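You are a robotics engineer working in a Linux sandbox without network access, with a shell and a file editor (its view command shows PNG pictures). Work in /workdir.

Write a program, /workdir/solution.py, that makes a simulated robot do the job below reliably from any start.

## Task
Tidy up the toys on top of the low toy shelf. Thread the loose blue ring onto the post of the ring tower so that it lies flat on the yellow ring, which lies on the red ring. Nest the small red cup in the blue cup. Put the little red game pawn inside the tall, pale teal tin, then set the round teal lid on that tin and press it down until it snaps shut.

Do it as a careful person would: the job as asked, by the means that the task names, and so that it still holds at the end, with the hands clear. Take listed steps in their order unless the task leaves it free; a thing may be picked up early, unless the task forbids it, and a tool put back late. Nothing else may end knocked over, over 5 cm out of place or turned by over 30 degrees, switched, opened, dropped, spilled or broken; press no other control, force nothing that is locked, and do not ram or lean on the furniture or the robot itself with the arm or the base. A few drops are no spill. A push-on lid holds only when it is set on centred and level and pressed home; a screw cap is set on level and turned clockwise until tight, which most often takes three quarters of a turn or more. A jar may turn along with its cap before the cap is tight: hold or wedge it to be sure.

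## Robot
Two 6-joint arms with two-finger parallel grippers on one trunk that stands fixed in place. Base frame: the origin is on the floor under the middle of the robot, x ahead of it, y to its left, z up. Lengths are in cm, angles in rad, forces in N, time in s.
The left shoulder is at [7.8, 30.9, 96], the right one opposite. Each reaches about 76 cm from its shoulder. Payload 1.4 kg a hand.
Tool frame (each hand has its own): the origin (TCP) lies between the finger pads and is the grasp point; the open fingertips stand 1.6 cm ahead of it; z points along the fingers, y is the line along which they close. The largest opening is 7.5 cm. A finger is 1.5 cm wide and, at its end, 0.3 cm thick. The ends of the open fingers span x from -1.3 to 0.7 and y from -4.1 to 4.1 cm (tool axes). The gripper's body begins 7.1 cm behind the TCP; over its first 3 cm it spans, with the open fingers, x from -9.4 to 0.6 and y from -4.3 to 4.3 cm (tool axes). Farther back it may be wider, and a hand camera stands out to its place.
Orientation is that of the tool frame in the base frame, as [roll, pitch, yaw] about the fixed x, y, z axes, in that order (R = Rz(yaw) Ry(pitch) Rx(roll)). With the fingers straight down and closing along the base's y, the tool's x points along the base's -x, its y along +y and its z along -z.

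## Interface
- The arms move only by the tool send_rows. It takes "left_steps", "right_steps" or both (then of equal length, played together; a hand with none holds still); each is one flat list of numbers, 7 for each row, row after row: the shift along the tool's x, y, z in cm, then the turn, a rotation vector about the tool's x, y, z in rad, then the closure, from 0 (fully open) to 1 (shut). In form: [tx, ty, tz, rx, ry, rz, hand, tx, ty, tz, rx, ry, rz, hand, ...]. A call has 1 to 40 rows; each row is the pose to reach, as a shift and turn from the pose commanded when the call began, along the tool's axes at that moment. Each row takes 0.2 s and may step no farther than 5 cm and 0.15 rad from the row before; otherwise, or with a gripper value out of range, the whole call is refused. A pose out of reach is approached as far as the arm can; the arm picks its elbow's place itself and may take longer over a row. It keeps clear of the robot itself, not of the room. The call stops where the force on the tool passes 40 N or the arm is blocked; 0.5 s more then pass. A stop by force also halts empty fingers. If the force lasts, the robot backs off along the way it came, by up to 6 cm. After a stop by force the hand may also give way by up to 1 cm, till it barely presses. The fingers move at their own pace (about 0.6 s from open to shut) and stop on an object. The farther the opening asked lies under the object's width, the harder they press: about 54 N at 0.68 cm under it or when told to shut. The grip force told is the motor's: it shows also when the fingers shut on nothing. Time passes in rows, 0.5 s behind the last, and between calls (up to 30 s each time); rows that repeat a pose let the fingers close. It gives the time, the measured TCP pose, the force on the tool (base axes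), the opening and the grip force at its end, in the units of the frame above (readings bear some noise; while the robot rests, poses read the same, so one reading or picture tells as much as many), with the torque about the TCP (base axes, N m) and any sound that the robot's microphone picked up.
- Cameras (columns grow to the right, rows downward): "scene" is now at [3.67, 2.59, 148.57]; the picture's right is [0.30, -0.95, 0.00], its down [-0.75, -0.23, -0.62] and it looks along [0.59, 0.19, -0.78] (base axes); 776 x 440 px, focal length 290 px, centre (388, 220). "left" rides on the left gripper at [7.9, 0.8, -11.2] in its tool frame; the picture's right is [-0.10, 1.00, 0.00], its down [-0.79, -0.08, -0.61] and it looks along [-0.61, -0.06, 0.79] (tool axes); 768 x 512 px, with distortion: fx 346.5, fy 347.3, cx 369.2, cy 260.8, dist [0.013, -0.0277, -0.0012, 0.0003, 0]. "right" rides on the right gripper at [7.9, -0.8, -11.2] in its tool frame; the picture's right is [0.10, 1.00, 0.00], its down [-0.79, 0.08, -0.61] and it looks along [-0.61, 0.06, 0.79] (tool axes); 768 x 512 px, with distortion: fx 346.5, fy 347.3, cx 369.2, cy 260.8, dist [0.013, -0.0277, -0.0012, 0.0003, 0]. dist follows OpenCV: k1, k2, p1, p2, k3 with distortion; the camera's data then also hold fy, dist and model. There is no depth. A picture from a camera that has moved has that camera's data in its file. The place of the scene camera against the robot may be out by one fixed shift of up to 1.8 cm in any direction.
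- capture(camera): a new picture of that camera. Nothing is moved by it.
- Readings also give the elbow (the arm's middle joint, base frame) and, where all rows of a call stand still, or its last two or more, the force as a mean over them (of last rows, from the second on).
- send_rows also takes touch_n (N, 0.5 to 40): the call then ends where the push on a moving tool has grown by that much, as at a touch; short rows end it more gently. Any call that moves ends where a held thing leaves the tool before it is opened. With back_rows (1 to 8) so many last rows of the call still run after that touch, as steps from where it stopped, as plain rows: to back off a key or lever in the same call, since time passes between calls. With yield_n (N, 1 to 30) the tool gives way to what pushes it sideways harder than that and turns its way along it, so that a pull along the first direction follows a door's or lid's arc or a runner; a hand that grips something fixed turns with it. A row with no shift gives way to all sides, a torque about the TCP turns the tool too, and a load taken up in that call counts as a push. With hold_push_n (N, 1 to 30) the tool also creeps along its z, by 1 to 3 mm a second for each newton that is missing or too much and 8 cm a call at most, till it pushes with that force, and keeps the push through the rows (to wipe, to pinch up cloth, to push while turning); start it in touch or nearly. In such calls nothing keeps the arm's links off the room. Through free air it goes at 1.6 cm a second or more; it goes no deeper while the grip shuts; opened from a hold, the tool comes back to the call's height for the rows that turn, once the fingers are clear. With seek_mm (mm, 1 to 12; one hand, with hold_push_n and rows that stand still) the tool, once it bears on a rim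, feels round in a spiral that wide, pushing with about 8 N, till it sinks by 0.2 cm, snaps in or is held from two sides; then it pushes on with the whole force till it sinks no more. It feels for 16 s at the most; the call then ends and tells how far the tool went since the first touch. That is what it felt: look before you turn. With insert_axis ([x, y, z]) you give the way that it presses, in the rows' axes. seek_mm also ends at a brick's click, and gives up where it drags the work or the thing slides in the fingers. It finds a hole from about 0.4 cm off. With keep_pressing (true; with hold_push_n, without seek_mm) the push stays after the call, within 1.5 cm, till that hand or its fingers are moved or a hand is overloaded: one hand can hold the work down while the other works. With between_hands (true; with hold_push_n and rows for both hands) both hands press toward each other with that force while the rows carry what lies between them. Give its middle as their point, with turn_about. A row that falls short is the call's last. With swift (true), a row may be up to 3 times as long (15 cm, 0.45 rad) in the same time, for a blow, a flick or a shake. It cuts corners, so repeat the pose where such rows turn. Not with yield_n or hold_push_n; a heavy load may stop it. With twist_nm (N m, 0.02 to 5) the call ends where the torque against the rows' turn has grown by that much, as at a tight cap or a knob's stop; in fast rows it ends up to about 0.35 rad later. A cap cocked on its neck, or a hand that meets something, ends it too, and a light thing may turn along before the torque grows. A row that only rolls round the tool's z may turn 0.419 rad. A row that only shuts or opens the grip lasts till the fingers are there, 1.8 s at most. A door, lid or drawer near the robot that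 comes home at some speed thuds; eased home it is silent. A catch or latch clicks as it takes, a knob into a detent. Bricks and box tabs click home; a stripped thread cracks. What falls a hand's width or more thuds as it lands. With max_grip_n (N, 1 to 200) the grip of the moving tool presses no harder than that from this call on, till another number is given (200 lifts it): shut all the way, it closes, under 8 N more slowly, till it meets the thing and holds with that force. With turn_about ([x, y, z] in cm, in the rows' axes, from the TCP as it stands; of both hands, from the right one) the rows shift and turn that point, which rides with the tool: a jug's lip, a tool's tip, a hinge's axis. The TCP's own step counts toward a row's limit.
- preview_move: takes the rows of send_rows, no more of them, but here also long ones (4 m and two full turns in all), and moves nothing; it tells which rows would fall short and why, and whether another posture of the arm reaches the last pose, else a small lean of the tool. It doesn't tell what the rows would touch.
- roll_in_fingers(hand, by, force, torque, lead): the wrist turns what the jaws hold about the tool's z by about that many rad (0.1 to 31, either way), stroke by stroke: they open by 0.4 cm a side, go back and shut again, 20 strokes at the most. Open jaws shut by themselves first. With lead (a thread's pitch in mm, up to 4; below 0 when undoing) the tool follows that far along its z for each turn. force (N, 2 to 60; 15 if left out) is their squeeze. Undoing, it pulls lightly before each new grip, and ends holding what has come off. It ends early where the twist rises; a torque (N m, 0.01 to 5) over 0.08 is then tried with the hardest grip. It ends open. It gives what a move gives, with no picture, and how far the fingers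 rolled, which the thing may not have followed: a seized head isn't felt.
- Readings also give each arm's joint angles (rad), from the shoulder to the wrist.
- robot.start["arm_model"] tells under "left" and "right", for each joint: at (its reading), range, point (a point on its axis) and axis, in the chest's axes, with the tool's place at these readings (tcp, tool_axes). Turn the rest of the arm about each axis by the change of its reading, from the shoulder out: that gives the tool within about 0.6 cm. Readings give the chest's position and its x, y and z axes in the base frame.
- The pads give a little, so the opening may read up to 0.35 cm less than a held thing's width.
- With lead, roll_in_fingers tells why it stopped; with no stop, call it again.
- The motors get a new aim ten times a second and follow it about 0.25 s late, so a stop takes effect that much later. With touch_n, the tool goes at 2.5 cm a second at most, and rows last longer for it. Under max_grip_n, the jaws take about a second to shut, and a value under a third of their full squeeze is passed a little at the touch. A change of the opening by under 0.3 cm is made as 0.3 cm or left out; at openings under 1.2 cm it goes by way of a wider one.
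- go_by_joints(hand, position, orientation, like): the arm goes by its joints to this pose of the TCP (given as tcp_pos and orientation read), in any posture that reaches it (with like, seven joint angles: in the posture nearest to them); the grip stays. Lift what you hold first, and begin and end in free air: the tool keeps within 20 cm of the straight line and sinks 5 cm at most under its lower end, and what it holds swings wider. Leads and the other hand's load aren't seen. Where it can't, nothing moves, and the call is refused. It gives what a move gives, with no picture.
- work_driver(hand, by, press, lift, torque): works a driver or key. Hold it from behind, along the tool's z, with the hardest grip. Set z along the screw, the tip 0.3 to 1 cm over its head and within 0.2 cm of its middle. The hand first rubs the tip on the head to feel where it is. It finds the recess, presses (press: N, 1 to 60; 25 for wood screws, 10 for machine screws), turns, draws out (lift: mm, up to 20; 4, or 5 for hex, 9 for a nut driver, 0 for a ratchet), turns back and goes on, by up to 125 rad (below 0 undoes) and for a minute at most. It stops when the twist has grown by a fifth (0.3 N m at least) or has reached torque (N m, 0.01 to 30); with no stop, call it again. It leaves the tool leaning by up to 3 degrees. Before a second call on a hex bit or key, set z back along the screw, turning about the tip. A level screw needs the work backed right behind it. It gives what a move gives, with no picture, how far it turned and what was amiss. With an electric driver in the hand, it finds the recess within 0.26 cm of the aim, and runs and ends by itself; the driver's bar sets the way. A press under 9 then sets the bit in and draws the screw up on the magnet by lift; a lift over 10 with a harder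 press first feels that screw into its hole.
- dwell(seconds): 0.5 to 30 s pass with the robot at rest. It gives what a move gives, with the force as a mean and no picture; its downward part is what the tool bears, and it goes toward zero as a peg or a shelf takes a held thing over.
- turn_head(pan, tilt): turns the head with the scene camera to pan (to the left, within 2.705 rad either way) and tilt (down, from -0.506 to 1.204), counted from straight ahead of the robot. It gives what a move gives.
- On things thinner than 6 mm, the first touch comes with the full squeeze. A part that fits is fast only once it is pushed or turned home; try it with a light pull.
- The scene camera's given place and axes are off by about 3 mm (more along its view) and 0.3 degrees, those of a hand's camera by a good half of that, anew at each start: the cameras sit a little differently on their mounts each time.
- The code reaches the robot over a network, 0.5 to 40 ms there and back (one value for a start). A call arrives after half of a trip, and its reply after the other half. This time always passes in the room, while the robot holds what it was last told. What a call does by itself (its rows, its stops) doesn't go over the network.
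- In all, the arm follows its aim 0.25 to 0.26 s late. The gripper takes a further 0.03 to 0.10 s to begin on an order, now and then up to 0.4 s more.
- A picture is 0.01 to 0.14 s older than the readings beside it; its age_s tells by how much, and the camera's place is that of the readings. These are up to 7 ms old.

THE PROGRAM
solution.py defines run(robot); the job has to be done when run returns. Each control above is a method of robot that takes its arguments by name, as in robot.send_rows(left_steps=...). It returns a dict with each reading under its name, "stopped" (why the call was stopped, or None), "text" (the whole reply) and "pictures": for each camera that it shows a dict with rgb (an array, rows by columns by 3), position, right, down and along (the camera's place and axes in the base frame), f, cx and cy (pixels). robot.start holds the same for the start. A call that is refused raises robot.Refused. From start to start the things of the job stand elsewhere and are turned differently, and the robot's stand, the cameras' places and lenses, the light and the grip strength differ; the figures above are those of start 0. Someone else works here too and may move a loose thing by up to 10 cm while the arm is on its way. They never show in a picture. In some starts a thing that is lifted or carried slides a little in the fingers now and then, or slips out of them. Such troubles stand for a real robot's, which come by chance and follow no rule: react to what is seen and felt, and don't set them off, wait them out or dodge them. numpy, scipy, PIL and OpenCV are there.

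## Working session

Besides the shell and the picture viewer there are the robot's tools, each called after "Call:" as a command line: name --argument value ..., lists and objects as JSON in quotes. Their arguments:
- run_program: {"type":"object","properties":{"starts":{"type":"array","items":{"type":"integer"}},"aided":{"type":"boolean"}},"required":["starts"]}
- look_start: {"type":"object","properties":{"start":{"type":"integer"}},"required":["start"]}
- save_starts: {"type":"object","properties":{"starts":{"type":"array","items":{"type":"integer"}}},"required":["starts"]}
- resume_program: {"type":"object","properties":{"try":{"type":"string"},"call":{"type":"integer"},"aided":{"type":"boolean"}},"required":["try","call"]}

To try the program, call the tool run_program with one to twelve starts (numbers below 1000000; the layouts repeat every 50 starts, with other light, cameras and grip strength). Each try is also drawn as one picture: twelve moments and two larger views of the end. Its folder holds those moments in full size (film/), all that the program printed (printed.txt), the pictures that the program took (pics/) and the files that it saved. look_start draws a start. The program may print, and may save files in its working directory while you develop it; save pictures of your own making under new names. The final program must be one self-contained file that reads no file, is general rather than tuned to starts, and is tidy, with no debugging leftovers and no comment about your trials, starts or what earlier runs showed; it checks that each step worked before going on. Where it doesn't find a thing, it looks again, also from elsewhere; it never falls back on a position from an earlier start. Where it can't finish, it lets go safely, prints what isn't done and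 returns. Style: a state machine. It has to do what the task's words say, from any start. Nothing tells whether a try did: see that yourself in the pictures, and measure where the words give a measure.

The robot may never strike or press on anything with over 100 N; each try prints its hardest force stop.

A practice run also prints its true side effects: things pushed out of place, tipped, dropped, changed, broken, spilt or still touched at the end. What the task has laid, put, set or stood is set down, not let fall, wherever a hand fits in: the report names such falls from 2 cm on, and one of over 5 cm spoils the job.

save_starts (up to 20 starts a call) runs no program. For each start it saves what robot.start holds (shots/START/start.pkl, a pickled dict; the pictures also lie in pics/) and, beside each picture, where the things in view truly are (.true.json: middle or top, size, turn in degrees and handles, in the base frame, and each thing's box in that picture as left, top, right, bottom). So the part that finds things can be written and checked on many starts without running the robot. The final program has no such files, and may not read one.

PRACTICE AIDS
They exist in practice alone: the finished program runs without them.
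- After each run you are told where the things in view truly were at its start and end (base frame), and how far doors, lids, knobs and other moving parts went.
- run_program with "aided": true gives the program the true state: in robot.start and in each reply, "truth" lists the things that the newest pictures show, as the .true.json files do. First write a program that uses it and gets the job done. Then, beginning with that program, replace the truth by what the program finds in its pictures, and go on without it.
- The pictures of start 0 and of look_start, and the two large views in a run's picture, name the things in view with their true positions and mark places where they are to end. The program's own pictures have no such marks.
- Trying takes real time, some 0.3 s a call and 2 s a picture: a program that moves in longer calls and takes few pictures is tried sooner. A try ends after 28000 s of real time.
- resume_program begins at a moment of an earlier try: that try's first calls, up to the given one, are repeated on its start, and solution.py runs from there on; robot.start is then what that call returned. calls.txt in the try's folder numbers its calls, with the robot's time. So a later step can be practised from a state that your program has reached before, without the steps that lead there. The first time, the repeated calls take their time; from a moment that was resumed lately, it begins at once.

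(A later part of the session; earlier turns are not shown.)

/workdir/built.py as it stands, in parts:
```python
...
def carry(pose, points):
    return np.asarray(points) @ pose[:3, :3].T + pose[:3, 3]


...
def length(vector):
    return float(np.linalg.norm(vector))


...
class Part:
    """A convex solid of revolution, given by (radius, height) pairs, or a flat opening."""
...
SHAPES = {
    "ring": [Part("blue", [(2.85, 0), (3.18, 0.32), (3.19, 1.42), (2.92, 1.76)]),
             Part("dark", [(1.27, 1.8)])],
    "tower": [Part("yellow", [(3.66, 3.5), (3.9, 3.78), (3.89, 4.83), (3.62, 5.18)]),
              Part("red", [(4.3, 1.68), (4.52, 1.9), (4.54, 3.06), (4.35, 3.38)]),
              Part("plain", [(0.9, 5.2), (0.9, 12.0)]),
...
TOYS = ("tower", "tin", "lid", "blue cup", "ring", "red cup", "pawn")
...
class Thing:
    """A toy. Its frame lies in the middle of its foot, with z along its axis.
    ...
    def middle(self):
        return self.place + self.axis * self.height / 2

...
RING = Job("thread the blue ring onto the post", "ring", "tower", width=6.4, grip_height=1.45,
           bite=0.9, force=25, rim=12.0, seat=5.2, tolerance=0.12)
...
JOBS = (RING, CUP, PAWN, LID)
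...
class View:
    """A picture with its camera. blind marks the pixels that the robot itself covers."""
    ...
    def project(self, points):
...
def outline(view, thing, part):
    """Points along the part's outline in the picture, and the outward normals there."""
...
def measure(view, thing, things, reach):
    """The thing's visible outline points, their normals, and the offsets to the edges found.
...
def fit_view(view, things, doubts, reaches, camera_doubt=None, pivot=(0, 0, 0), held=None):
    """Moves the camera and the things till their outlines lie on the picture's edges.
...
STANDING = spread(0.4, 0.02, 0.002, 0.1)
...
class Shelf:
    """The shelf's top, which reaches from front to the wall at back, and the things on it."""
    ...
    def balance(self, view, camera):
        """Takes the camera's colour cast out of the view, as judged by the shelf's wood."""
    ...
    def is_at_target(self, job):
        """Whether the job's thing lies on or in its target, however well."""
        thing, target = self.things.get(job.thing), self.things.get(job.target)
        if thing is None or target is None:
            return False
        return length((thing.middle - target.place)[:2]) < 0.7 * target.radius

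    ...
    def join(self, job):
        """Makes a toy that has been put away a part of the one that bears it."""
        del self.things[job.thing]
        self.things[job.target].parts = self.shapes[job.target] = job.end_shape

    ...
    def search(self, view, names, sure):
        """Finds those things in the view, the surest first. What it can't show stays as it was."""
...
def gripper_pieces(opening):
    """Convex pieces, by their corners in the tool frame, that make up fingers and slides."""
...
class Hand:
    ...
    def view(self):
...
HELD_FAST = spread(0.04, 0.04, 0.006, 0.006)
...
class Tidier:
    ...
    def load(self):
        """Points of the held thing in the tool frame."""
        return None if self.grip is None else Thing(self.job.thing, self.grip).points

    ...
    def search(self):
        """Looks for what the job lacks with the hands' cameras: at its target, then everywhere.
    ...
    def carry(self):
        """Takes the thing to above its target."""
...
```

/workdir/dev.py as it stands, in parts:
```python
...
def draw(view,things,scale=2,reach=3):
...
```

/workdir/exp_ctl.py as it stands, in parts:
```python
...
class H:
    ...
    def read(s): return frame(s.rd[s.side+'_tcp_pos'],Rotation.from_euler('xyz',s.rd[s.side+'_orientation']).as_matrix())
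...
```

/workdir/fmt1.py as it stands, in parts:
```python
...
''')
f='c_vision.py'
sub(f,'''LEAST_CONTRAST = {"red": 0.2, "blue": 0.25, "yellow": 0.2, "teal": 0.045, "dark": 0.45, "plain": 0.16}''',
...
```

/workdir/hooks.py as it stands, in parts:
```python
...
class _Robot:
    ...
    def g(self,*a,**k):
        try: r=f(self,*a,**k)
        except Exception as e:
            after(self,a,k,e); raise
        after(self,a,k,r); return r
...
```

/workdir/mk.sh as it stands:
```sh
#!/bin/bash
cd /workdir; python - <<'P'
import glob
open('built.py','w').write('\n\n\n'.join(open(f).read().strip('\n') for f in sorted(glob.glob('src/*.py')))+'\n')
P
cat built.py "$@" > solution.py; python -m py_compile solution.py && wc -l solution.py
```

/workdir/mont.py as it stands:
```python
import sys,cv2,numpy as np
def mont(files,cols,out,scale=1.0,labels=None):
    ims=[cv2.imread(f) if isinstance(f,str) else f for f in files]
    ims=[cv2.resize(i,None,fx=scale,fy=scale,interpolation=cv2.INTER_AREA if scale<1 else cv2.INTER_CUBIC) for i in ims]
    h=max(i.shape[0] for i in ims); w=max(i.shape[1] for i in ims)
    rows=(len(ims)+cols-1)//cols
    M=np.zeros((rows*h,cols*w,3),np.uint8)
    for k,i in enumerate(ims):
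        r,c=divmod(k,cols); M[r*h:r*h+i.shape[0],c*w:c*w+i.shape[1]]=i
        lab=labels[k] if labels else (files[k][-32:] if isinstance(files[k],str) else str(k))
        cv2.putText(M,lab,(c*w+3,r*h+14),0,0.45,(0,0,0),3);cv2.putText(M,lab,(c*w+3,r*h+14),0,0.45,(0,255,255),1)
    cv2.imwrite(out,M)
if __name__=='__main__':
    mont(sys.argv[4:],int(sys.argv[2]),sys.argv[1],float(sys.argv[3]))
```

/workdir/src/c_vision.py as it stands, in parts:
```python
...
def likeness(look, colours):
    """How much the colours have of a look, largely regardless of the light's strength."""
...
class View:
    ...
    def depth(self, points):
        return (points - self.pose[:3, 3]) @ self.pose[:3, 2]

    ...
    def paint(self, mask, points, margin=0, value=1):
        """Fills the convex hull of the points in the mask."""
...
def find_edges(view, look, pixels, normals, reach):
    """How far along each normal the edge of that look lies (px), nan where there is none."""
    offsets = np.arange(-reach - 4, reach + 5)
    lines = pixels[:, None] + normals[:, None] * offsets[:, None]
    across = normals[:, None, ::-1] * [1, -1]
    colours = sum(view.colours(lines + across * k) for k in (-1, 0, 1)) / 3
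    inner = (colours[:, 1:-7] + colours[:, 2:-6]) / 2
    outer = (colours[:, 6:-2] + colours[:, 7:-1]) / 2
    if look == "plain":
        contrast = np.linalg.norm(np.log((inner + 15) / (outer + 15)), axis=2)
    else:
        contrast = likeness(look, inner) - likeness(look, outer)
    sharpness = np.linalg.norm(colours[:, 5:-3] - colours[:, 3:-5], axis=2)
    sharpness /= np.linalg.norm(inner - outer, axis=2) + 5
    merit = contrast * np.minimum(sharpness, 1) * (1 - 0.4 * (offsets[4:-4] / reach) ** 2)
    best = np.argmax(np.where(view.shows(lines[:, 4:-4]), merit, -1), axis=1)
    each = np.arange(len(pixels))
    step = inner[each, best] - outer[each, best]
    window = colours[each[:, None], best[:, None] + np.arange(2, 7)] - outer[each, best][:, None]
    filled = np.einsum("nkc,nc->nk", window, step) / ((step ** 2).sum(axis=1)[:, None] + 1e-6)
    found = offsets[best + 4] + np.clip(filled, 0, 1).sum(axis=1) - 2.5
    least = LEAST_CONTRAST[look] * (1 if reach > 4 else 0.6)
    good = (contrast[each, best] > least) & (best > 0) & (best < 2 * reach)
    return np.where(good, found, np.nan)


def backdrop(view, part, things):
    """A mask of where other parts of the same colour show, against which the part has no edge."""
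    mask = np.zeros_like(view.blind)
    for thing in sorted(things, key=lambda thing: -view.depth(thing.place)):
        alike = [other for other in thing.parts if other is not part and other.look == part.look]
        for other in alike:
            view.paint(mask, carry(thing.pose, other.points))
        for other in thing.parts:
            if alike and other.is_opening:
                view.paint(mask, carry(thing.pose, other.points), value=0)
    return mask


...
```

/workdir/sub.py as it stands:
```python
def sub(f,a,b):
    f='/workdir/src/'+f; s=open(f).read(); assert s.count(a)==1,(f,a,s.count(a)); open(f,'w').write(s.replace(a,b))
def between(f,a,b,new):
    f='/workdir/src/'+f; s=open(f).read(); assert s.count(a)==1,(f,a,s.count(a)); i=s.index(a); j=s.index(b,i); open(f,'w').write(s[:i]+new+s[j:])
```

```bash
cd /workdir && python - <<'E'
from sub import *
sub('c_vision.py','''    """A mask of where other parts of the same colour show, against which the part has no edge."""
    mask = np.zeros_like(view.blind)
    for thing in sorted(things, key=lambda thing: -view.depth(thing.place)):
        alike = [other for other in thing.parts if other is not part and other.look == part.look]
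        for other in alike:
            view.paint(mask, carry(thing.pose, other.points))
''','''    """A mask of where other parts of the same colour show, against which the part has no edge.

    It takes in the outlines of other things, so that their edges don't count for the part.
    """
    mask = np.zeros_like(view.blind)
    for thing in sorted(things, key=lambda thing: -view.depth(thing.place)):
        alike = [other for other in thing.parts if other is not part and other.look == part.look]
        margin = 0 if any(other is part for other in thing.parts) else 4
        for other in alike:
            view.paint(mask, carry(thing.pose, other.points), margin)
''')
E
./mk.sh hooks.py; cat t_find.py | head -50; cat t_nest.py | head -50
```

```text
1912 solution.py
from dev import *
import time
np.set_printoptions(precision=1,suppress=True,linewidth=200)
for s in (0,1,3,5,10,12,13,14,22,29,35,38):
    log=pickle.load(open(f'runs/007_start{s}/log.pkl','rb')); v=View(log[0]['pic']); T=shot_truth(s); [T.update({k:x for k,x in truth_things(e['truth']).items() if k not in T}) for e in log]
    pl=[t for e in log for t in e['truth'] if 'plant' in t['name']][0]['centre']
    t0=time.time(); sh=Shelf(v); sh.balance(v,'scene'); sh.find_plant(v)
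    o=[]
    for n in TOYS:
        c=[(sc,length(t.place-T[n])<2.5) for sc,t in sh.candidates(v,n)]
        o.append('%s %.2f/%.2f'%(n,max([a for a,b in c if b],default=0),max([a for a,b in c if not b],default=0)))
    t0=time.time(); sh.search(v,TOYS)
    print(s,' | '.join(o),'t=%.1f'%(time.time()-t0)); print('    plant',(sh.things['plant'].place-pl)[:2] if 'plant' in sh.things else None,[ (sh.things[n].place-T[n])[:2].round(1).tolist() if n in sh.things else None for n in TOYS])
from ov import *
import os,re,time
def cases():
    for r in sorted(glob.glob('runs/02[3459]_*')):
        if not os.path.exists(r+'/data.pkl'): continue
        D=pickle.load(open(r+'/data.pkl','rb'))
        idx=[i for i,d in enumerate(D) if any(n=='blue cup' and len(p)==2 for n,_,p in d['things'])]
        if not idx or 'NOT' in open(r+'/printed.txt').read() or 'tin' not in [x[0] for x in D[-1]['things']]: continue
        t={int(l.split()[0]):float(l.split()[1]) for l in open(r+'/calls.txt') if l[0].isdigit()}
        d=D[idx[0]]
        sc=sorted(glob.glob(r+'/pics/*_scene.png'))
        yield r,D,idx,sc[-1]
def shelf_of(d):
    sh=Shelf.__new__(Shelf); sh.back=d['back']; sh.front=sh.back-31; sh.shapes=dict(SHAPES); sh.gains={}
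    sh.things={n:Thing(n,p,[Part(*x) for x in parts]) for n,p,parts in d['things']}
    sh.things['tower'].parts=sh.shapes['tower']=RING.end_shape
    sh.things['blue cup'].parts=SHAPES['blue cup']; return sh
class R:
    def turn_head(s,**k): pass
    def capture(s,**k): return {'pictures':{'scene':s.pic}}
def verdict(sh,ref):
    b,r=sh.things.get('blue cup'),sh.things.get('red cup')
    if b is None or length(b.place-ref)>1.5: return 'noblue'+('+red' if r else '')
    if r is None: return 'nored'
    if not sh.is_at_target(CUP): return 'elsewhere'
    m=r.place-sh.seated(CUP).place
    return 'met' if length(m[:2])<0.8 and m[2]<0.7 and r.tilt<0.15 else 'at %s %.2f'%(m,r.tilt)
if __name__=='__main__':
  C={k:Counter() for k in ('scene known','scene unknown','hand known','hand unknown')}; bad=[]
  for r,D,idx,sc in cases():
    o=[]
    for known in (1,0):
        sh=shelf_of(D[-1]); [sh.things.pop(n,None) for n in ('lid','pawn')]; sh.things['tin'].parts=sh.shapes['tin']=LID.end_shape; ref=sh.things['blue cup'].place.copy(); sh.things.pop('red cup',None); sh.things['plant']=Thing('plant',frame([50,60,70]))
        if not known: del sh.things['blue cup']
        T=Tidier.__new__(Tidier); T.robot=R(); T.robot.pic={**json.load(open(sc[:-3]+'json')),'rgb':cv2.imread(sc)[...,::-1]}; T.shelf=sh; T.done={RING,PAWN,LID}; T.job=CUP; T.grip=None
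        T.look_from_head(0,0); v=verdict(sh,ref); o.append(v); C['scene '+('known' if known else 'unknown')][v]+=1
    n=0
    for i in [idx[0]-1]+idx:
        d=D[i]
        if d['held'] or n>2 or not any(x[0]=='blue cup' for x in d['things']): continue
        _,v,_=load(r[5:]+'/',i); sh=shelf_of(d); b=sh.things['blue cup']; ref=b.place.copy()
        if not v.shows(v.project(b.points)).all() or v.depth(b.place)<5: continue
        n+=1
        for known in (1,0):
            sh=shelf_of(d); sh.things.pop('red cup',None)
            if not known: del sh.things['blue cup']
            sh.search(v,['red cup']+['blue cup']*(not known),0.8); w=verdict(sh,ref); o.append(w); C['hand '+('known' if known else 'unknown')][w]+=1
    print(r,o,flush=True)
  for k,c in C.items(): print(k,dict(c))
```

```bash
cd /workdir && cat ov.py dev.py | head -60
```

```text
from dev import *
import sys
def load(run,i):
    d=pickle.load(open((glob.glob(f'runs/{run}/data.pkl')+glob.glob(f'runs/{run}*/data.pkl'))[0],'rb'))[i]
    pic=dict(d['pic']); pic['rgb']=cv2.imdecode(pic['rgb'],1); v=View(pic); v.pose=d['cam']; v.image=v.image*d['gain']
    things=[Thing(n,p,[Part(*x) for x in parts]) for n,p,parts in d['things']]
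    for p in gripper_pieces(d['opening']): v.paint(v.blind,carry(d['tool'],p),6)
    return d,v,things
if __name__=='__main__':
    ims=[]
    for i in map(int,sys.argv[2:]):
        d,v,things=load(sys.argv[1],i); im=draw(v,things,scale=1); ims.append(im[:400,60:700].copy())
    mont(ims,2 if len(ims)<5 else 3,'v/ov.png',1.2 if len(ims)<5 else 0.95,labels=sys.argv[2:])
import glob,json,pickle,sys
src=''.join(open(f).read() for f in sorted(glob.glob('/workdir/src/*.py')))
open('/workdir/built.py','w').write(src)
from built import *
from mont import mont
np.set_printoptions(precision=2,suppress=True,linewidth=170)
NAMES={('tower ring',6.4):'ring',('tower ring',7.8):'tower',('stacking cup',5.2):'red cup',('stacking cup',6.0):'blue cup',('game pawn',2.6):'pawn',('tea caddy',10.0):'tin',('tea caddy lid',10.4):'lid'}
def truth_things(lst):
    T={}
    for t in lst:
        n=NAMES.get((t['name'],t['size'][0]))
        if n and 'centre' in t: T[n]=np.array([*t['centre'][:2],70. if n=='tower' else t['foot_top_z'][0]])
    return T
def shot_truth(s):
    T={}
    for c in ('scene','left','right'): T.update(truth_things(json.load(open(f'/workdir/shots/{s}/pics/000_{c}.true.json'))['things']))
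    return T
def shot(s): return pickle.load(open(f'/workdir/shots/{s}/start.pkl','rb'))
def rdpose(rd,k): return frame(rd[k+'_tcp_pos'],Rotation.from_euler('xyz',rd[k+'_orientation']).as_matrix())
def draw(view,things,scale=2,reach=3):
    im=cv2.resize(np.clip(view.image[...,::-1],0,255).astype(np.uint8),None,fx=scale,fy=scale,interpolation=cv2.INTER_CUBIC)
    P=lambda p:tuple(np.round((p+0.5)*scale-0.5).astype(int).tolist())
    cs,_=cv2.findContours(cv2.resize(view.blind,None,fx=scale,fy=scale),cv2.RETR_LIST,cv2.CHAIN_APPROX_SIMPLE); cv2.drawContours(im,cs,-1,(255,0,255),1)
    for t in things:
        pts,nor,off=measure(view,t,things,reach)[:3]
        for p,o in zip(view.project(pts),off):
            cv2.circle(im,P(p),1,(0,0,255) if not np.isfinite(o) else (0,255,0) if abs(o)<1 else (0,255,255),-1)
    return im
```

```bash
cd /workdir && cat > t_phantom.py <<'E'
import sys,glob,pickle,importlib.util,numpy as np,cv2
from collections import Counter
src=''.join(open(f).read() for f in sorted(glob.glob(sys.argv[1]+'/*.py'))); import types; M=types.ModuleType('m'); sys.modules['m']=M; exec(src,M.__dict__); globals().update({k:v for k,v in M.__dict__.items() if not k.startswith('__')})
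np.set_printoptions(precision=1,suppress=True)
C=Counter()
for r in ['runs/042_start150']+sorted(glob.glob('runs/041_*'))[:int(sys.argv[2])]:
    D=pickle.load(open(r+'/data.pkl','rb'))
    for i,d in enumerate(D):
        if d['held'] or i<2: continue
        pic=dict(d['pic']); pic['rgb']=cv2.imdecode(pic['rgb'],1); v=View(pic); v.pose=d['cam']; v.image=v.image*d['gain']
        for p in gripper_pieces(d['opening']): v.paint(v.blind,carry(d['tool'],p),6)
        def shelf():
            sh=Shelf.__new__(Shelf); sh.back=d['back']; sh.front=sh.back-31; sh.shapes=dict(SHAPES); sh.gains={}
            sh.things={n:Thing(n,p,[Part(*x) for x in parts]) for n,p,parts in d['things'] if not(n=='ring' and '150' in r and i>7)}
            return sh
        present=shelf().things
        for job in JOBS:
            n=job.thing
            if n in present:
                t=present[n]
                if i%3 or n in d['loose'] or len(measure(v,t,list(present.values()),3)[0])<20: continue
                sh=shelf(); del sh.things[n]; sh.search(v,[n],0.8); g=sh.things.get(n)
                k='missed' if g is None else 'found' if length(g.middle-t.middle)<1 and not g.has_fallen else 'wrong'
                C[n,k]+=1
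                if k=='wrong': print(r,i,n,k,g.place-t.place,round(g.tilt,2),flush=True)
            elif ('150' in r or i%3==0) and d['job']:
                sh=shelf(); sh.search(v,[n],0.8); g=sh.things.get(n)
                k='none' if g is None else 'at target' if sh.is_at_target(job) else 'phantom'
                C[n,k]+=1
                if k=='phantom': print(r,i,n,k,g.place,round(g.tilt,2),[(o.name,round(length(o.middle-g.middle),1)) for o in sh.things.values() if o is not g and length(o.middle-g.middle)<10],flush=True)
print(sorted(C.items()))
E
(timeout 560 python t_phantom.py src_v7 4 > /tmp/ph_old.txt &  timeout 560 python t_phantom.py src 4 > /tmp/ph_new.txt; wait); wc -l /tmp/ph_*; tail -1 /tmp/ph_old.txt; cat /tmp/ph_new.txt
```

```text
   6 /tmp/ph_new.txt
  25 /tmp/ph_old.txt
  31 total
[(('lid', 'found'), 23), (('lid', 'missed'), 7), (('lid', 'wrong'), 1), (('pawn', 'found'), 17), (('pawn', 'missed'), 2), (('pawn', 'none'), 10), (('pawn', 'wrong'), 1), (('red cup', 'at target'), 11), (('red cup', 'found'), 27), (('red cup', 'none'), 13), (('ring', 'at target'), 12), (('ring', 'found'), 7), (('ring', 'none'), 51), (('ring', 'phantom'), 22)]
runs/042_start150 30 ring phantom [62.  21.5 72.6] 1.01 [('tower', 6.8)]
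runs/042_start150 73 ring phantom [ 58.6 -29.2  73.6] 0.85 [('pawn', 3.8), ('lid', 8.6)]
runs/041_start104 36 ring phantom [64.1  1.3 73.2] 1.57 [('blue cup', 7.0)]
runs/041_start108 6 lid wrong [ 0.2 -1.4 -0.1] 0.02
runs/041_start111 30 red cup phantom [47.3 -3.7 70. ] 0.0 [('blue cup', 4.3)]
[(('lid', 'found'), 23), (('lid', 'missed'), 7), (('lid', 'wrong'), 1), (('pawn', 'found'), 17), (('pawn', 'missed'), 3), (('pawn', 'none'), 10), (('red cup', 'found'), 27), (('red cup', 'none'), 23), (('red cup', 'phantom'), 1), (('ring', 'found'), 7), (('ring', 'none'), 82), (('ring', 'phantom'), 3)]
```

```bash
cd /workdir && cat > t_ph2.py <<'E'
from ov import *
ims=[]
for r,i,n in [('042_start150',30,'ring'),('042_start150',73,'ring'),('041_start104',36,'ring'),('041_start111',30,'red cup')]:
    d,v,things=load(r,i)
    sh=Shelf.__new__(Shelf); sh.back=d['back']; sh.front=sh.back-31; sh.shapes=dict(SHAPES); sh.things={t.name:t for t in things if t.name!=n}
    sh.search(v,[n],0.8); g=sh.things[n]; m=fit_view(v,list(sh.things.values()),{n:HELD_FAST},(3,)).matches[n]; print(m,sum(len(outline(v,g,p)[0]) for p in g.parts if p.look))
    im=draw(v,list(sh.things.values()),scale=2); 
    for p in v.project(g.points): cv2.circle(im,tuple((p*2).astype(int).tolist()),1,(255,255,255),-1)
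    c=(v.project(g.middle[None])[0]*2).astype(int); x=int(np.clip(c[0]-200,0,im.shape[1]-400)); y=int(np.clip(c[1]-150,0,im.shape[0]-300)); ims.append(im[y:y+300,x:x+400].copy())
mont(ims,4,'v/ov.png',1.0)
E
python t_ph2.py
```

```text
Match(expected=19, confirmed=np.float64(9.188454478065239)) 100
Match(expected=58, confirmed=np.float64(35.582800922869964)) 80
Match(expected=25, confirmed=np.float64(15.555503910757327)) 58
Match(expected=22, confirmed=np.float64(21.38335216640111)) 69
```

View /workdir/v/ov.png

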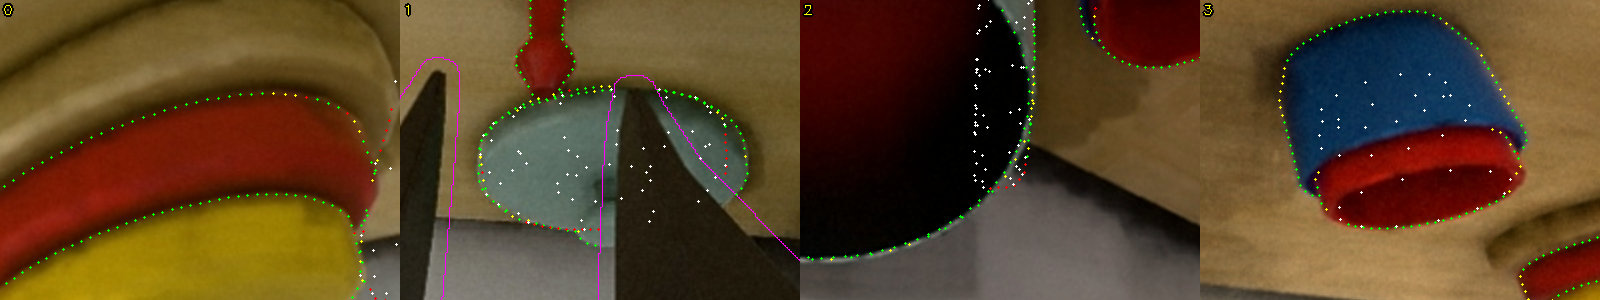

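```bash
cd /workdir && python - <<'E'
from sub import *
sub('c_vision.py','''    good = (contrast[each, best] > least) & (best > 0) & (best < 2 * reach)
''','''    good = (contrast[each, best] > least) & (best > 0) & (best < 2 * reach)
    if look == "blue":
        good &= likeness(look, inner[each, best]) > 0.15
''')
E
cat > t_scene.py <<'E'
import sys,glob,pickle,json,numpy as np,cv2,types,re
src=''.join(open(f).read() for f in sorted(glob.glob(sys.argv[1]+'/*.py'))); M=types.ModuleType('m'); sys.modules['m']=M; exec(src,M.__dict__); globals().update({k:v for k,v in M.__dict__.items() if not k.startswith('__')})
out={}
for r in sorted(glob.glob('runs/04[12]_*')+glob.glob('runs/03[234]_*')):
    f=[p for p in sorted(glob.glob(r+'/pics/*_scene.png')) if '000_' not in p][0]
    v=View({**json.load(open(f[:-3]+'json')),'rgb':cv2.imread(f)[...,::-1]}); sh=Shelf(v); sh.balance(v,'scene'); sh.search(v,TOYS,0.5)
    th=list(sh.things.values()); fit=fit_view(v,[replace(t) for t in th],{t.name:STANDING for t in th},(3,))
    out[r]={t.name:(t.place,fit.matches[t.name].share,fit.matches[t.name].confirmed,t.tilt) for t in th}
pickle.dump(out,open(sys.argv[2],'wb'))
E
(timeout 560 python t_scene.py src_v7 /tmp/sc_old.pkl; timeout 300 python t_scene.py src /tmp/sc_new.pkl) &  timeout 560 python t_phantom.py src 4; wait; python - <<'E'
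import pickle,numpy as np
a,b=(pickle.load(open(f'/tmp/sc_{k}.pkl','rb')) for k in('old','new'))
for n in ("tower", "tin", "lid", "blue cup", "ring", "red cup", "pawn"):
    print(n,[ (sum(n in x[r] for r in x), np.percentile([x[r][n][1] for r in x if n in x[r]],[0,10,50]).round(2).tolist()) for x in (a,b)], max(np.linalg.norm(a[r][n][0]-b[r][n][0]) for r in a if n in a[r] and n in b[r]).round(2))
print(len(a))
E
```

```text
runs/041_start108 6 lid wrong [ 0.2 -1.4 -0.1] 0.02
runs/041_start111 30 red cup phantom [47.3 -3.7 70. ] 0.0 [('blue cup', 4.3)]
[(('lid', 'found'), 23), (('lid', 'missed'), 7), (('lid', 'wrong'), 1), (('pawn', 'found'), 17), (('pawn', 'missed'), 3), (('pawn', 'none'), 10), (('red cup', 'found'), 27), (('red cup', 'none'), 23), (('red cup', 'phantom'), 1), (('ring', 'found'), 7), (('ring', 'none'), 85)]
tower [(60, [0.66, 0.72, 0.77]), (60, [0.66, 0.72, 0.77])] 0.0
tin [(60, [0.64, 0.7, 0.78]), (60, [0.64, 0.7, 0.78])] 0.01
lid [(60, [0.72, 0.75, 0.83]), (60, [0.72, 0.75, 0.83])] 0.0
blue cup [(60, [0.75, 0.85, 0.94]), (60, [0.77, 0.85, 0.94])] 0.0
ring [(60, [0.85, 0.89, 0.95]), (60, [0.85, 0.89, 0.95])] 0.0
red cup [(60, [0.71, 0.77, 0.86]), (60, [0.71, 0.77, 0.86])] 0.0
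pawn [(60, [0.79, 0.84, 0.9]), (60, [0.79, 0.84, 0.9])] 0.0
60
```

```bash
cd /workdir && ./mk.sh hooks.py
```

```text
1914 solution.py
```

Call:
run_program --starts '[167,168,170,171,173,174,175,177,178,179,181,182]' --aided true

```text
start 167: the program ran to its end; ended at 232 s after 145 calls; force stops 0; side effects: none; picture: runs/043_start167/film.png
truly, at the start (base frame, cm): tower ring middle [42.6, 11.9, 70.9], turned 165.0 degrees; tower ring middle [56.1, 27.0, 74.3], turned 180.0 degrees; stacking cup middle [56.9, 13.5, 72.0], turned 13.0 degrees; stacking cup top [44.1, -1.3, 70.5], turned -16.0 degrees; game pawn middle [41.6, -15.4, 72.1], turned -39.0 degrees; tea caddy middle [62.7, -0.4, 76.4], turned 3.0 degrees; stacking cup middle [44.1, -1.3, 72.1], turned -16.0 degrees; leafy plant middle [50.3, 59.8, 85.2], turned 180.0 degrees
truly, at the end (base frame, cm): tower ring middle [56.1, 27.0, 76.1], turned -172.0 degrees; tower ring middle [56.1, 27.0, 74.3], turned 180.0 degrees; stacking cup middle [44.1, -1.4, 72.9], turned -5.0 degrees; stacking cup top [44.1, -1.4, 70.5], turned -16.0 degrees; tea caddy middle [62.9, -0.4, 76.4], turned 3.0 degrees
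Done: thread the blue ring onto the post
Done: nest the red cup in the blue cup
Done: put the pawn in the tin
Done: press the lid onto the tin

start 168: the program ran to its end; ended at 234 s after 147 calls; force stops 0; side effects: none; picture: runs/043_start168/film.png
truly, at the start (base frame, cm): tower ring middle [41.2, 4.5, 70.9], turned -166.0 degrees; tower ring middle [55.5, 17.0, 74.3], turned 180.0 degrees; stacking cup middle [60.1, -1.6, 72.0], turned -143.0 degrees; stacking cup top [46.6, -8.5, 70.5], turned 152.0 degrees; game pawn middle [44.3, -20.1, 72.1], turned 14.0 degrees; tea caddy middle [58.5, -13.1, 76.4], turned 69.0 degrees; stacking cup middle [46.6, -8.5, 72.1], turned 152.0 degrees; tower ring middle [55.5, 17.0, 72.5], turned 180.0 degrees; ring tower middle [55.5, 17.0, 76.0], turned 180.0 degrees; tea caddy lid middle [58.5, -27.0, 71.7], turned 180.0 degrees
truly, at the end (base frame, cm): tower ring middle [55.5, 16.9, 76.1], turned -145.0 degrees; tower ring middle [55.5, 17.0, 74.3], turned 180.0 degrees; stacking cup middle [46.8, -8.9, 72.9], turned -148.0 degrees; stacking cup top [46.8, -8.9, 70.5], turned 155.0 degrees; game pawn middle [60.4, -12.4, 72.5], turned 16.0 degrees; tea caddy middle [58.5, -13.1, 76.4], turned 69.0 degrees; leafy plant middle [50.3, 49.8, 85.2], turned 180.0 degrees
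Done: thread the blue ring onto the post
Done: nest the red cup in the blue cup
Done: put the pawn in the tin
Done: press the lid onto the tin

start 170: the program ran to its end; ended at 235 s after 151 calls; force stops 0; side effects: none; picture: runs/043_start170/film.png
truly, at the start (base frame, cm): tower ring middle [42.9, 8.7, 70.9], turned 167.0 degrees; tower ring middle [48.0, 19.9, 74.3], turned 180.0 degrees; stacking cup middle [58.5, 5.8, 72.0], turned 111.0 degrees; stacking cup top [39.2, -2.3, 70.5], turned 74.0 degrees; game pawn middle [39.9, -18.3, 72.1], turned 163.0 degrees; tea caddy middle [56.9, -11.0, 76.4], turned -15.0 degrees; leafy plant middle [45.3, 54.8, 85.2], turned 180.0 degrees; stacking cup middle [39.2, -2.3, 72.1], turned 74.0 degrees; tea caddy lid middle [51.0, -24.1, 71.7], turned 180.0 degrees; tower ring middle [48.0, 19.9, 72.5], turned 180.0 degrees; ring tower middle [48.0, 19.9, 76.0], turned 180.0 degrees
truly, at the end (base frame, cm): tower ring middle [47.9, 20.0, 76.1], turned -177.0 degrees; tower ring middle [48.0, 19.9, 74.3], turned 180.0 degrees; stacking cup middle [39.2, -2.3, 73.0], turned 65.0 degrees; stacking cup top [39.2, -2.3, 70.5], turned 74.0 degrees; game pawn middle [58.8, -10.6, 72.5], turned 154.0 degrees; tea caddy middle [57.0, -11.0, 76.4], turned -15.0 degrees; leafy plant middle [45.3, 54.8, 85.2], turned 180.0 degrees
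Done: thread the blue ring onto the post
Done: nest the red cup in the blue cup
Done: put the pawn in the tin
Done: press the lid onto the tin

start 171: the program ran to its end; ended at 224 s after 142 calls; force stops 0; side effects: none; picture: runs/043_start171/film.png
truly, at the start (base frame, cm): tower ring middle [37.4, 12.0, 70.9], turned 86.0 degrees; tower ring middle [51.2, 22.0, 74.3], turned 180.0 degrees; stacking cup middle [53.1, 6.8, 72.0], turned 8.0 degrees; stacking cup top [43.9, -10.7, 70.5], turned 29.0 degrees; game pawn middle [43.5, -18.3, 72.1], turned 112.0 degrees; tea caddy middle [57.1, -6.0, 76.4], turned 13.0 degrees; stacking cup middle [43.9, -10.7, 72.1], turned 29.0 degrees; tea caddy lid middle [54.2, -22.0, 71.7], turned 180.0 degrees; tower ring middle [51.2, 22.0, 72.5], turned 180.0 degrees; ring tower middle [51.2, 22.0, 76.0], turned 180.0 degrees
truly, at the end (base frame, cm): tower ring middle [51.2, 22.0, 76.1], turned 106.0 degrees; tower ring middle [51.2, 22.0, 74.3], turned 180.0 degrees; stacking cup middle [43.9, -10.7, 73.1], turned -8.0 degrees; stacking cup top [43.9, -10.7, 70.5], turned 29.0 degrees; game pawn middle [59.5, -5.3, 72.5], turned 104.0 degrees; tea caddy middle [57.3, -5.9, 76.4], turned 13.0 degrees; leafy plant middle [45.3, 54.8, 85.2], turned 180.0 degrees
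Done: thread the blue ring onto the post
Done: nest the red cup in the blue cup
Done: put the pawn in the tin
Done: press the lid onto the tin

start 173: the program ran to its end; ended at 241 s after 155 calls; force stops 0; side effects: none; picture: runs/043_start173/film.png
truly, at the start (base frame, cm): tower ring middle [48.9, 15.4, 70.9], turned 32.0 degrees; tower ring middle [63.5, 22.0, 74.3], turned 180.0 degrees; stacking cup middle [68.5, 4.8, 72.0], turned 166.0 degrees; stacking cup top [58.3, 3.2, 70.5], turned 55.0 degrees; game pawn middle [44.6, -12.5, 72.1], turned 46.0 degrees; tea caddy middle [69.5, -8.0, 76.4], turned 180.0 degrees; leafy plant middle [55.3, 54.8, 85.2], turned 180.0 degrees
truly, at the end (base frame, cm): tower ring middle [63.3, 22.1, 76.1], turned 30.0 degrees; tower ring middle [63.5, 22.0, 74.3], turned 180.0 degrees; stacking cup middle [58.4, 3.2, 72.9], turned 157.0 degrees; stacking cup top [58.4, 3.2, 70.5], turned 56.0 degrees; tea caddy middle [69.6, -7.9, 76.4], turned -180.0 degrees
Done: thread the blue ring onto the post
Done: nest the red cup in the blue cup
Done: put the pawn in the tin
Done: press the lid onto the tin

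start 174: the program ran to its end; ended at 230 s after 145 calls; force stops 0; side effects: none; picture: runs/043_start174/film.png
truly, at the start (base frame, cm): tower ring middle [42.1, 2.2, 70.9], turned 18.0 degrees; tower ring middle [57.5, 17.0, 74.3], turned 180.0 degrees; stacking cup middle [64.8, 0.3, 72.0], turned 147.0 degrees; stacking cup top [42.5, -8.7, 70.5], turned -131.0 degrees; game pawn middle [52.2, -13.3, 72.1], turned -64.0 degrees; tea caddy middle [62.5, -11.4, 76.4], turned 65.0 degrees; leafy plant middle [50.3, 49.8, 85.2], turned 180.0 degrees; stacking cup middle [42.5, -8.7, 72.1], turned -131.0 degrees
truly, at the end (base frame, cm): tower ring middle [57.5, 17.1, 76.1], turned 42.0 degrees; tower ring middle [57.5, 17.0, 74.3], turned 180.0 degrees; stacking cup middle [42.4, -8.6, 72.9], turned 128.0 degrees; stacking cup top [42.4, -8.6, 70.5], turned -131.0 degrees; game pawn middle [64.2, -10.7, 72.5], turned -69.0 degrees; tea caddy middle [62.8, -11.4, 76.4], turned 66.0 degrees; leafy plant middle [50.3, 49.8, 85.2], turned 180.0 degrees
Done: thread the blue ring onto the post
Done: nest the red cup in the blue cup
Done: put the pawn in the tin
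Done: press the lid onto the tin

start 175: the program ran to its end; ended at 217 s after 135 calls; force stops 0; side effects: none; picture: runs/043_start175/film.png
truly, at the start (base frame, cm): tower ring middle [49.7, 12.7, 70.9], turned -155.0 degrees; tower ring middle [58.0, 24.0, 74.3], turned -180.0 degrees; stacking cup middle [59.2, 12.4, 72.0], turned -76.0 degrees; stacking cup top [50.9, 3.6, 70.5], turned -171.0 degrees; game pawn middle [51.8, -5.1, 72.1], turned -129.0 degrees; tea caddy middle [66.0, -3.7, 76.4], turned 23.0 degrees; stacking cup middle [50.9, 3.6, 72.1], turned -171.0 degrees; tower ring middle [58.0, 24.0, 72.5], turned -180.0 degrees; ring tower middle [58.0, 24.0, 76.0], turned -180.0 degrees
truly, at the end (base frame, cm): tower ring middle [57.9, 24.1, 76.1], turned -128.0 degrees; tower ring middle [58.0, 24.0, 74.3], turned -180.0 degrees; stacking cup middle [51.1, 4.1, 72.9], turned -92.0 degrees; stacking cup top [51.1, 4.1, 70.5], turned -171.0 degrees; game pawn middle [69.1, -2.4, 72.5], turned -129.0 degrees; tea caddy middle [67.0, -3.2, 76.4], turned 25.0 degrees
Done: thread the blue ring onto the post
Done: nest the red cup in the blue cup
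Done: put the pawn in the tin
Done: press the lid onto the tin

start 177: the program ran to its end; ended at 240 s after 152 calls; force stops 0; side effects: none; picture: runs/043_start177/film.png
truly, at the start (base frame, cm): tower ring middle [37.9, 0.6, 70.9], turned -11.0 degrees; tower ring middle [52.4, 22.0, 74.3], turned 180.0 degrees; stacking cup middle [55.4, 7.7, 72.0], turned -91.0 degrees; stacking cup top [47.0, -3.2, 70.5], turned -88.0 degrees; game pawn middle [37.4, -15.4, 72.1], turned 69.0 degrees; tea caddy middle [58.4, -8.0, 76.4], turned 180.0 degrees; stacking cup middle [47.0, -3.2, 72.1], turned -88.0 degrees; tea caddy lid middle [55.4, -22.0, 71.7], turned 180.0 degrees; tower ring middle [52.4, 22.0, 72.5], turned 180.0 degrees; ring tower middle [52.4, 22.0, 76.0], turned 180.0 degrees
truly, at the end (base frame, cm): tower ring middle [52.3, 22.0, 76.1], turned -12.0 degrees; tower ring middle [52.4, 22.0, 74.3], turned 180.0 degrees; stacking cup middle [47.0, -3.3, 72.9], turned -122.0 degrees; stacking cup top [47.0, -3.3, 70.5], turned -88.0 degrees; game pawn middle [60.8, -7.4, 72.5], turned 101.0 degrees; tea caddy middle [58.6, -8.0, 76.4], turned 179.0 degrees; leafy plant middle [45.3, 54.8, 85.2], turned 180.0 degrees
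Done: thread the blue ring onto the post
Done: nest the red cup in the blue cup
Done: put the pawn in the tin
Done: press the lid onto the tin

start 178: the program ran to its end; ended at 326 s after 210 calls; force stops 0; side effects: none; picture: runs/043_start178/film.png
truly, at the start (base frame, cm): tower ring middle [48.2, 12.6, 70.9], turned 32.0 degrees; tower ring middle [53.0, 24.3, 74.3], turned 180.0 degrees; stacking cup middle [58.3, 13.8, 72.0], turned 156.0 degrees; stacking cup top [46.7, 1.7, 70.5], turned -130.0 degrees; game pawn middle [48.0, -11.4, 72.1], turned -69.0 degrees; tea caddy middle [61.4, -5.1, 76.4], turned -14.0 degrees; stacking cup middle [46.7, 1.7, 72.1], turned -130.0 degrees; tower ring middle [53.0, 24.3, 72.5], turned 180.0 degrees; ring tower middle [53.0, 24.3, 76.0], turned 180.0 degrees; tea caddy lid middle [56.0, -19.7, 71.7], turned 180.0 degrees
truly, at the end (base frame, cm): tower ring middle [52.9, 24.3, 76.1], turned 56.0 degrees; tower ring middle [53.0, 24.3, 74.3], turned 180.0 degrees; stacking cup middle [46.8, 1.6, 72.9], turned 130.0 degrees; stacking cup top [46.7, 1.6, 70.5], turned -129.0 degrees; game pawn middle [64.5, -3.7, 72.5], turned -68.0 degrees; tea caddy middle [61.7, -4.9, 76.4], turned -13.0 degrees; leafy plant middle [50.3, 59.8, 85.2], turned 180.0 degrees
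CARRY: the left arm was stopped: stopped in row 7 (left hand): the held thing left the tool; the commanded pose is now the measured one
GRASP: the left arm was stopped: stopped in row 7 (left hand): the held thing left the tool; the commanded pose is now the measured one
CARRY: the left arm was stopped: stopped in row 8 (left hand): the held thing left the tool; the commanded pose is now the measured one
Done: thread the blue ring onto the post
Done: nest the red cup in the blue cup
Done: put the pawn in the tin
Done: press the lid onto the tin

start 179: the program ran to its end; ended at 231 s after 148 calls; force stops 0; side effects: none; picture: runs/043_start179/film.png
truly, at the start (base frame, cm): tower ring middle [47.2, 9.9, 70.9], turned -76.0 degrees; tower ring middle [60.9, 22.0, 74.3], turned 180.0 degrees; stacking cup middle [68.4, 1.9, 72.0], turned -152.0 degrees; stacking cup top [45.8, -4.5, 70.5], turned 13.0 degrees; game pawn middle [55.8, -25.4, 72.1], turned 90.0 degrees; tea caddy middle [66.9, -8.0, 76.4], turned 180.0 degrees; stacking cup middle [45.8, -4.5, 72.1], turned 13.0 degrees; leafy plant middle [55.3, 54.8, 85.2], turned 180.0 degrees
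truly, at the end (base frame, cm): tower ring middle [60.9, 22.1, 76.1], turned -58.0 degrees; tower ring middle [60.9, 22.0, 74.3], turned 180.0 degrees; stacking cup middle [45.9, -4.7, 72.9], turned -155.0 degrees; stacking cup top [45.9, -4.7, 70.5], turned 14.0 degrees; game pawn middle [69.2, -7.2, 72.5], turned 105.0 degrees; tea caddy middle [67.0, -7.9, 76.4], turned 179.0 degrees
Done: thread the blue ring onto the post
Done: nest the red cup in the blue cup
Done: put the pawn in the tin
Done: press the lid onto the tin

start 181: the program ran to its end; ended at 221 s after 143 calls; force stops 0; side effects: none; picture: runs/043_start181/film.png
truly, at the start (base frame, cm): tower ring middle [45.4, 20.9, 70.9], turned -80.0 degrees; tower ring middle [56.5, 27.0, 74.3], turned -180.0 degrees; stacking cup middle [63.9, 11.9, 72.0], turned -126.0 degrees; stacking cup top [47.3, -8.2, 70.5], turned 156.0 degrees; game pawn middle [49.3, -20.2, 72.1], turned -150.0 degrees; tea caddy middle [60.4, -2.1, 76.4], turned 156.0 degrees; leafy plant middle [50.3, 59.8, 85.2], turned 180.0 degrees; stacking cup middle [47.3, -8.2, 72.1], turned 156.0 degrees
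truly, at the end (base frame, cm): tower ring middle [56.4, 27.1, 76.1], turned -70.0 degrees; tower ring middle [56.5, 27.0, 74.3], turned -180.0 degrees; stacking cup middle [47.2, -8.0, 73.1], turned -166.0 degrees; stacking cup top [47.2, -8.0, 70.5], turned 157.0 degrees; game pawn middle [62.7, -0.9, 72.5], turned -137.0 degrees; tea caddy middle [60.6, -2.0, 76.4], turned 156.0 degrees; leafy plant middle [50.3, 59.8, 85.2], turned 180.0 degrees
Done: thread the blue ring onto the post
Done: nest the red cup in the blue cup
Done: put the pawn in the tin
Done: press the lid onto the tin

start 182: the program ran to its end; ended at 227 s after 144 calls; force stops 0; side effects: none; picture: runs/043_start182/film.png
truly, at the start (base frame, cm): tower ring middle [41.8, 21.9, 70.9], turned 170.0 degrees; tower ring middle [56.9, 22.0, 74.3], turned 180.0 degrees; stacking cup middle [61.7, 4.4, 72.0], turned -115.0 degrees; stacking cup top [46.1, -3.3, 70.5], turned 140.0 degrees; game pawn middle [46.6, -17.4, 72.1], turned -104.0 degrees; tea caddy middle [58.0, -5.8, 76.4], turned -174.0 degrees; leafy plant middle [50.3, 54.8, 85.2], turned 180.0 degrees; stacking cup middle [46.1, -3.3, 72.1], turned 140.0 degrees; tea caddy lid middle [59.9, -22.0, 71.7], turned 180.0 degrees
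truly, at the end (base frame, cm): tower ring middle [56.7, 22.1, 76.1], turned 173.0 degrees; tower ring middle [56.9, 22.0, 74.3], turned 180.0 degrees; stacking cup middle [46.7, -3.1, 73.3], turned -108.0 degrees; stacking cup top [46.7, -3.1, 70.5], turned 140.0 degrees; game pawn middle [59.7, -5.0, 72.5], turned -94.0 degrees; tea caddy middle [58.0, -5.8, 76.4], turned -174.0 degrees; leafy plant middle [50.3, 54.8, 85.2], turned 180.0 degrees
Done: thread the blue ring onto the post
Done: nest the red cup in the blue cup
Done: put the pawn in the tin
Done: press the lid onto the tin
```

```bash
cd /workdir && python summ.py 043 | grep -v END | cut -c1-420; grep -n -B9 -A3 "held thing left.*{" runs/043_start178/log.txt | grep -v "look\|slide miss" | cut -c1-190
```

```text
043_start167 done 4 looks 46 [ring l34] [red l30] [pawn l34] [lid r50] !216.8    'snap'} 
043_start168 done 4 looks 46 [ring l34] [red l54] [pawn r30] [lid r34] !219.6    'snap'} 
043_start170 done 4 looks 49 [ring l34] [red l38] [pawn r22] ~144.8REACH [pawn r22] [lid r42] !221.6    'snap'} 
043_start171 done 4 looks 45 [ring l34] [red l38] [pawn r26] [lid r46] !209.9    'snap'} 
043_start173 done 4 looks 50 [ring l38] ~43.8REACH [ring l38] [red l54] [pawn r26] [lid r54] !225.2  stopped in row 6 (right hand): the arm was blocked; the commanded po 
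043_start174 done 4 looks 46 [ring l34] [red l54] [pawn r34] [lid r42] !216.0    'snap'} 
043_start175 done 4 looks 42 [ring l34] [red l26] [pawn r26] [lid r54] !201.2  stopped in row 6 (right hand): the arm was blocked; the commanded po 
043_start177 done 4 looks 49 [ring l34] ~47.6REACH [ring l34] [red l26] [pawn r26] [lid r46] !226.5    'snap'} 
043_start178 done 4 looks 63 [ring l34] ~47.3REACH [ring l34] !66.5  stopped in row 7 (left hand): the held thing left the tool; the comm <67.2 CARRY -> the left arm was stopped: stopped in row 7 (left hand): the held thing left the t> [ring l34] !92.0  stopped in row 7 (left hand): the held thing left the tool; the comm <92.7 GRASP -> the left arm was stopped: stopped in row 7 (left hand): the held thing left the t>
043_start179 done 4 looks 47 [ring l34] [red l58] [pawn r34] [lid r50] !216.8    'snap'} 
043_start181 done 4 looks 45 [ring l34] [red l42] [pawn r26] [lid r50] !206.4    'snap'} 
043_start182 done 4 looks 45 [ring l34] [red l50] [pawn r22] [lid r42] !212.6    'snap'} 
45-  58.2        rel [-10.01  -8.7    0.  ] lean [-0. -0.] T0  grip [0.52 0.18 1.96] true [-10.1  -8.6   0.    0. ]
46-  58.2 REACH -> State.GRASP
47-  61.1     fingers (0, 25) 6.27 25.2
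50-  63.2        rel [-11.18  -8.43   3.67] lean [ 0.6 -0.4] T1  grip [0.69 0.02 1.86] true [-11.2  -8.4   3.6   1. ]
51-  63.2 GRASP -> State.CARRY
52:  66.5    ! send_rows stopped in row 7 (left hand): the held thing left the tool; the commanded pose is now the measured one {}
53-  67.2     swing left [42.21 15.51 86.23] miss [ 0.17 -0.15 -1.72] w 0.0
54-  67.2 CARRY -> the left arm was stopped: stopped in row 7 (left hand): the held thing left the tool; the commanded pose is now the measured one
55-  67.2   stance merit 3.6 head -7 height 5.2
--
70-  84.3        rel [-10.67  -8.33  -0.  ] lean [0. 0.] T0  grip [ 2.65 -0.49  8.73] true [-10.6  -8.3   0.    0. ]
73-  86.5        rel [-10.69  -8.34  -0.01] lean [ 0. -0.] T0  grip [1.14 0.06 4.62] true [-10.6  -8.3   0.    0. ]
76-  88.4        rel [-10.51  -8.3   -0.01] lean [ 0. -0.] T0  grip [0.52 0.08 1.95] true [-10.6  -8.3   0.    0. ]
77-  88.4 REACH -> State.GRASP
78-  90.1     fingers (0, 25) 6.24 23.3
79:  92.0    ! send_rows stopped in row 7 (left hand): the held thing left the tool; the commanded pose is now the measured one {}
81-  92.7 GRASP -> the left arm was stopped: stopped in row 7 (left hand): the held thing left the tool; the commanded pose is now the measured one
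82-  95.5     fingers (7.5,) 7.46 0.1
--
104- 117.4        rel [-11.23  -7.59   0.  ] lean [ 0. -0.] T0  grip [0.55 0.06 1.93] true [-11.3  -7.6   0.    0. ]
105- 117.4 REACH -> State.GRASP
106- 120.6     fingers (0, 25) 6.24 24.3
109- 122.7        rel [-12.35  -7.3    3.71] lean [ 0.4 -0.4] T1  grip [0.68 0.02 1.9 ] true [-12.3  -7.3   3.6   0. ]
110- 122.7 GRASP -> State.CARRY
111: 125.6    ! send_rows stopped in row 8 (left hand): the held thing left the tool; the commanded pose is now the measured one {'heard': 'thud'}
112- 126.3     swing left [40.79 16.92 87.03] miss [-0.   -0.03 -0.94] w 1.07
113- 126.3 CARRY -> the left arm was stopped: stopped in row 8 (left hand): the held thing left the tool; the commanded pose is now the measured one
114- 126.3   stance merit 3.7 head -7 height 5.2
```

```bash
cd /workdir && cat > firm.py <<'E'

# ---- development: firmer grip on the ring, stops after the ring's job
object.__setattr__(RING,'force',52)
JOBS=(RING,)
E
./mk.sh hooks.py firm.py
```

```text
1918 solution.py
```

Call:
run_program --starts '[178,150,159]' --aided true

```text
start 178: the program ran to its end; ended at 84 s after 49 calls; force stops 0; side effects: none; picture: runs/044_start178/film.png
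truly, at the start (base frame, cm): tower ring middle [48.2, 12.6, 70.9], turned 32.0 degrees; tower ring middle [53.0, 24.3, 74.3], turned 180.0 degrees; stacking cup middle [58.3, 13.8, 72.0], turned 156.0 degrees; stacking cup top [46.7, 1.7, 70.5], turned -130.0 degrees; game pawn middle [48.0, -11.4, 72.1], turned -69.0 degrees; tea caddy middle [61.4, -5.1, 76.4], turned -14.0 degrees; stacking cup middle [46.7, 1.7, 72.1], turned -130.0 degrees; tower ring middle [53.0, 24.3, 72.5], turned 180.0 degrees; ring tower middle [53.0, 24.3, 76.0], turned 180.0 degrees; tea caddy lid middle [56.0, -19.7, 71.7], turned 180.0 degrees
truly, at the end (base frame, cm): tower ring middle [53.1, 24.3, 76.1], turned 49.0 degrees; tower ring middle [53.0, 24.3, 74.3], turned 180.0 degrees; stacking cup middle [58.3, 13.8, 72.0], turned 156.0 degrees; stacking cup top [46.7, 1.7, 70.5], turned -130.0 degrees; game pawn middle [48.0, -11.4, 72.1], turned -69.0 degrees; tea caddy middle [61.4, -5.1, 76.4], turned -14.0 degrees; leafy plant middle [50.3, 59.8, 85.2], turned 180.0 degrees
Done: thread the blue ring onto the post

start 150: the program ran to its end; ended at 123 s after 75 calls; force stops 0; side effects: none; picture: runs/044_start150/film.png
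truly, at the start (base frame, cm): tower ring middle [52.3, 12.2, 70.9], turned -80.0 degrees; tower ring middle [62.8, 17.0, 74.3], turned 180.0 degrees; stacking cup middle [69.2, -1.3, 72.0], turned 103.0 degrees; stacking cup top [54.8, -8.8, 70.5], turned -52.0 degrees; game pawn middle [55.1, -30.3, 72.1], turned -174.0 degrees; tea caddy middle [68.8, -12.5, 76.4], turned 83.0 degrees; leafy plant middle [55.3, 49.8, 85.2], turned 180.0 degrees; stacking cup middle [54.8, -8.8, 72.1], turned -52.0 degrees
truly, at the end (base frame, cm): tower ring middle [62.8, 17.0, 76.1], turned -46.0 degrees; tower ring middle [62.8, 17.0, 74.3], turned 180.0 degrees; stacking cup middle [69.2, -1.3, 72.0], turned 103.0 degrees; stacking cup top [54.8, -8.8, 70.5], turned -52.0 degrees; game pawn middle [55.1, -30.3, 72.1], turned -174.0 degrees; tea caddy middle [68.8, -12.5, 76.4], turned 83.0 degrees
CARRY: the left arm was stopped: stopped in row 9 (left hand): the held thing left the tool; the commanded pose is now the measured one
Done: thread the blue ring onto the post

start 159: the program ran to its end; ended at 89 s after 54 calls; force stops 0; side effects: none; picture: runs/044_start159/film.png
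truly, at the start (base frame, cm): tower ring middle [41.7, 14.2, 70.9], turned 56.0 degrees; tower ring middle [57.9, 27.0, 74.3], turned -180.0 degrees; stacking cup middle [63.9, 10.9, 72.0], turned -15.0 degrees; stacking cup top [48.9, 1.9, 70.5], turned -101.0 degrees; game pawn middle [39.7, -14.3, 72.1], turned 84.0 degrees; tea caddy middle [63.9, -3.0, 76.4], turned -180.0 degrees; stacking cup middle [48.9, 1.9, 72.1], turned -101.0 degrees; tower ring middle [57.9, 27.0, 72.5], turned -180.0 degrees; ring tower middle [57.9, 27.0, 76.0], turned -180.0 degrees
truly, at the end (base frame, cm): tower ring middle [57.6, 27.0, 76.1], turned 73.0 degrees; tower ring middle [57.9, 27.0, 74.3], turned 180.0 degrees; stacking cup middle [63.9, 10.9, 72.0], turned -15.0 degrees; stacking cup top [48.9, 1.9, 70.5], turned -101.0 degrees; game pawn middle [39.7, -14.3, 72.1], turned 84.0 degrees; tea caddy middle [63.9, -3.0, 76.4], turned -180.0 degrees; leafy plant middle [50.3, 59.8, 85.2], turned 180.0 degrees
Done: thread the blue ring onto the post
```

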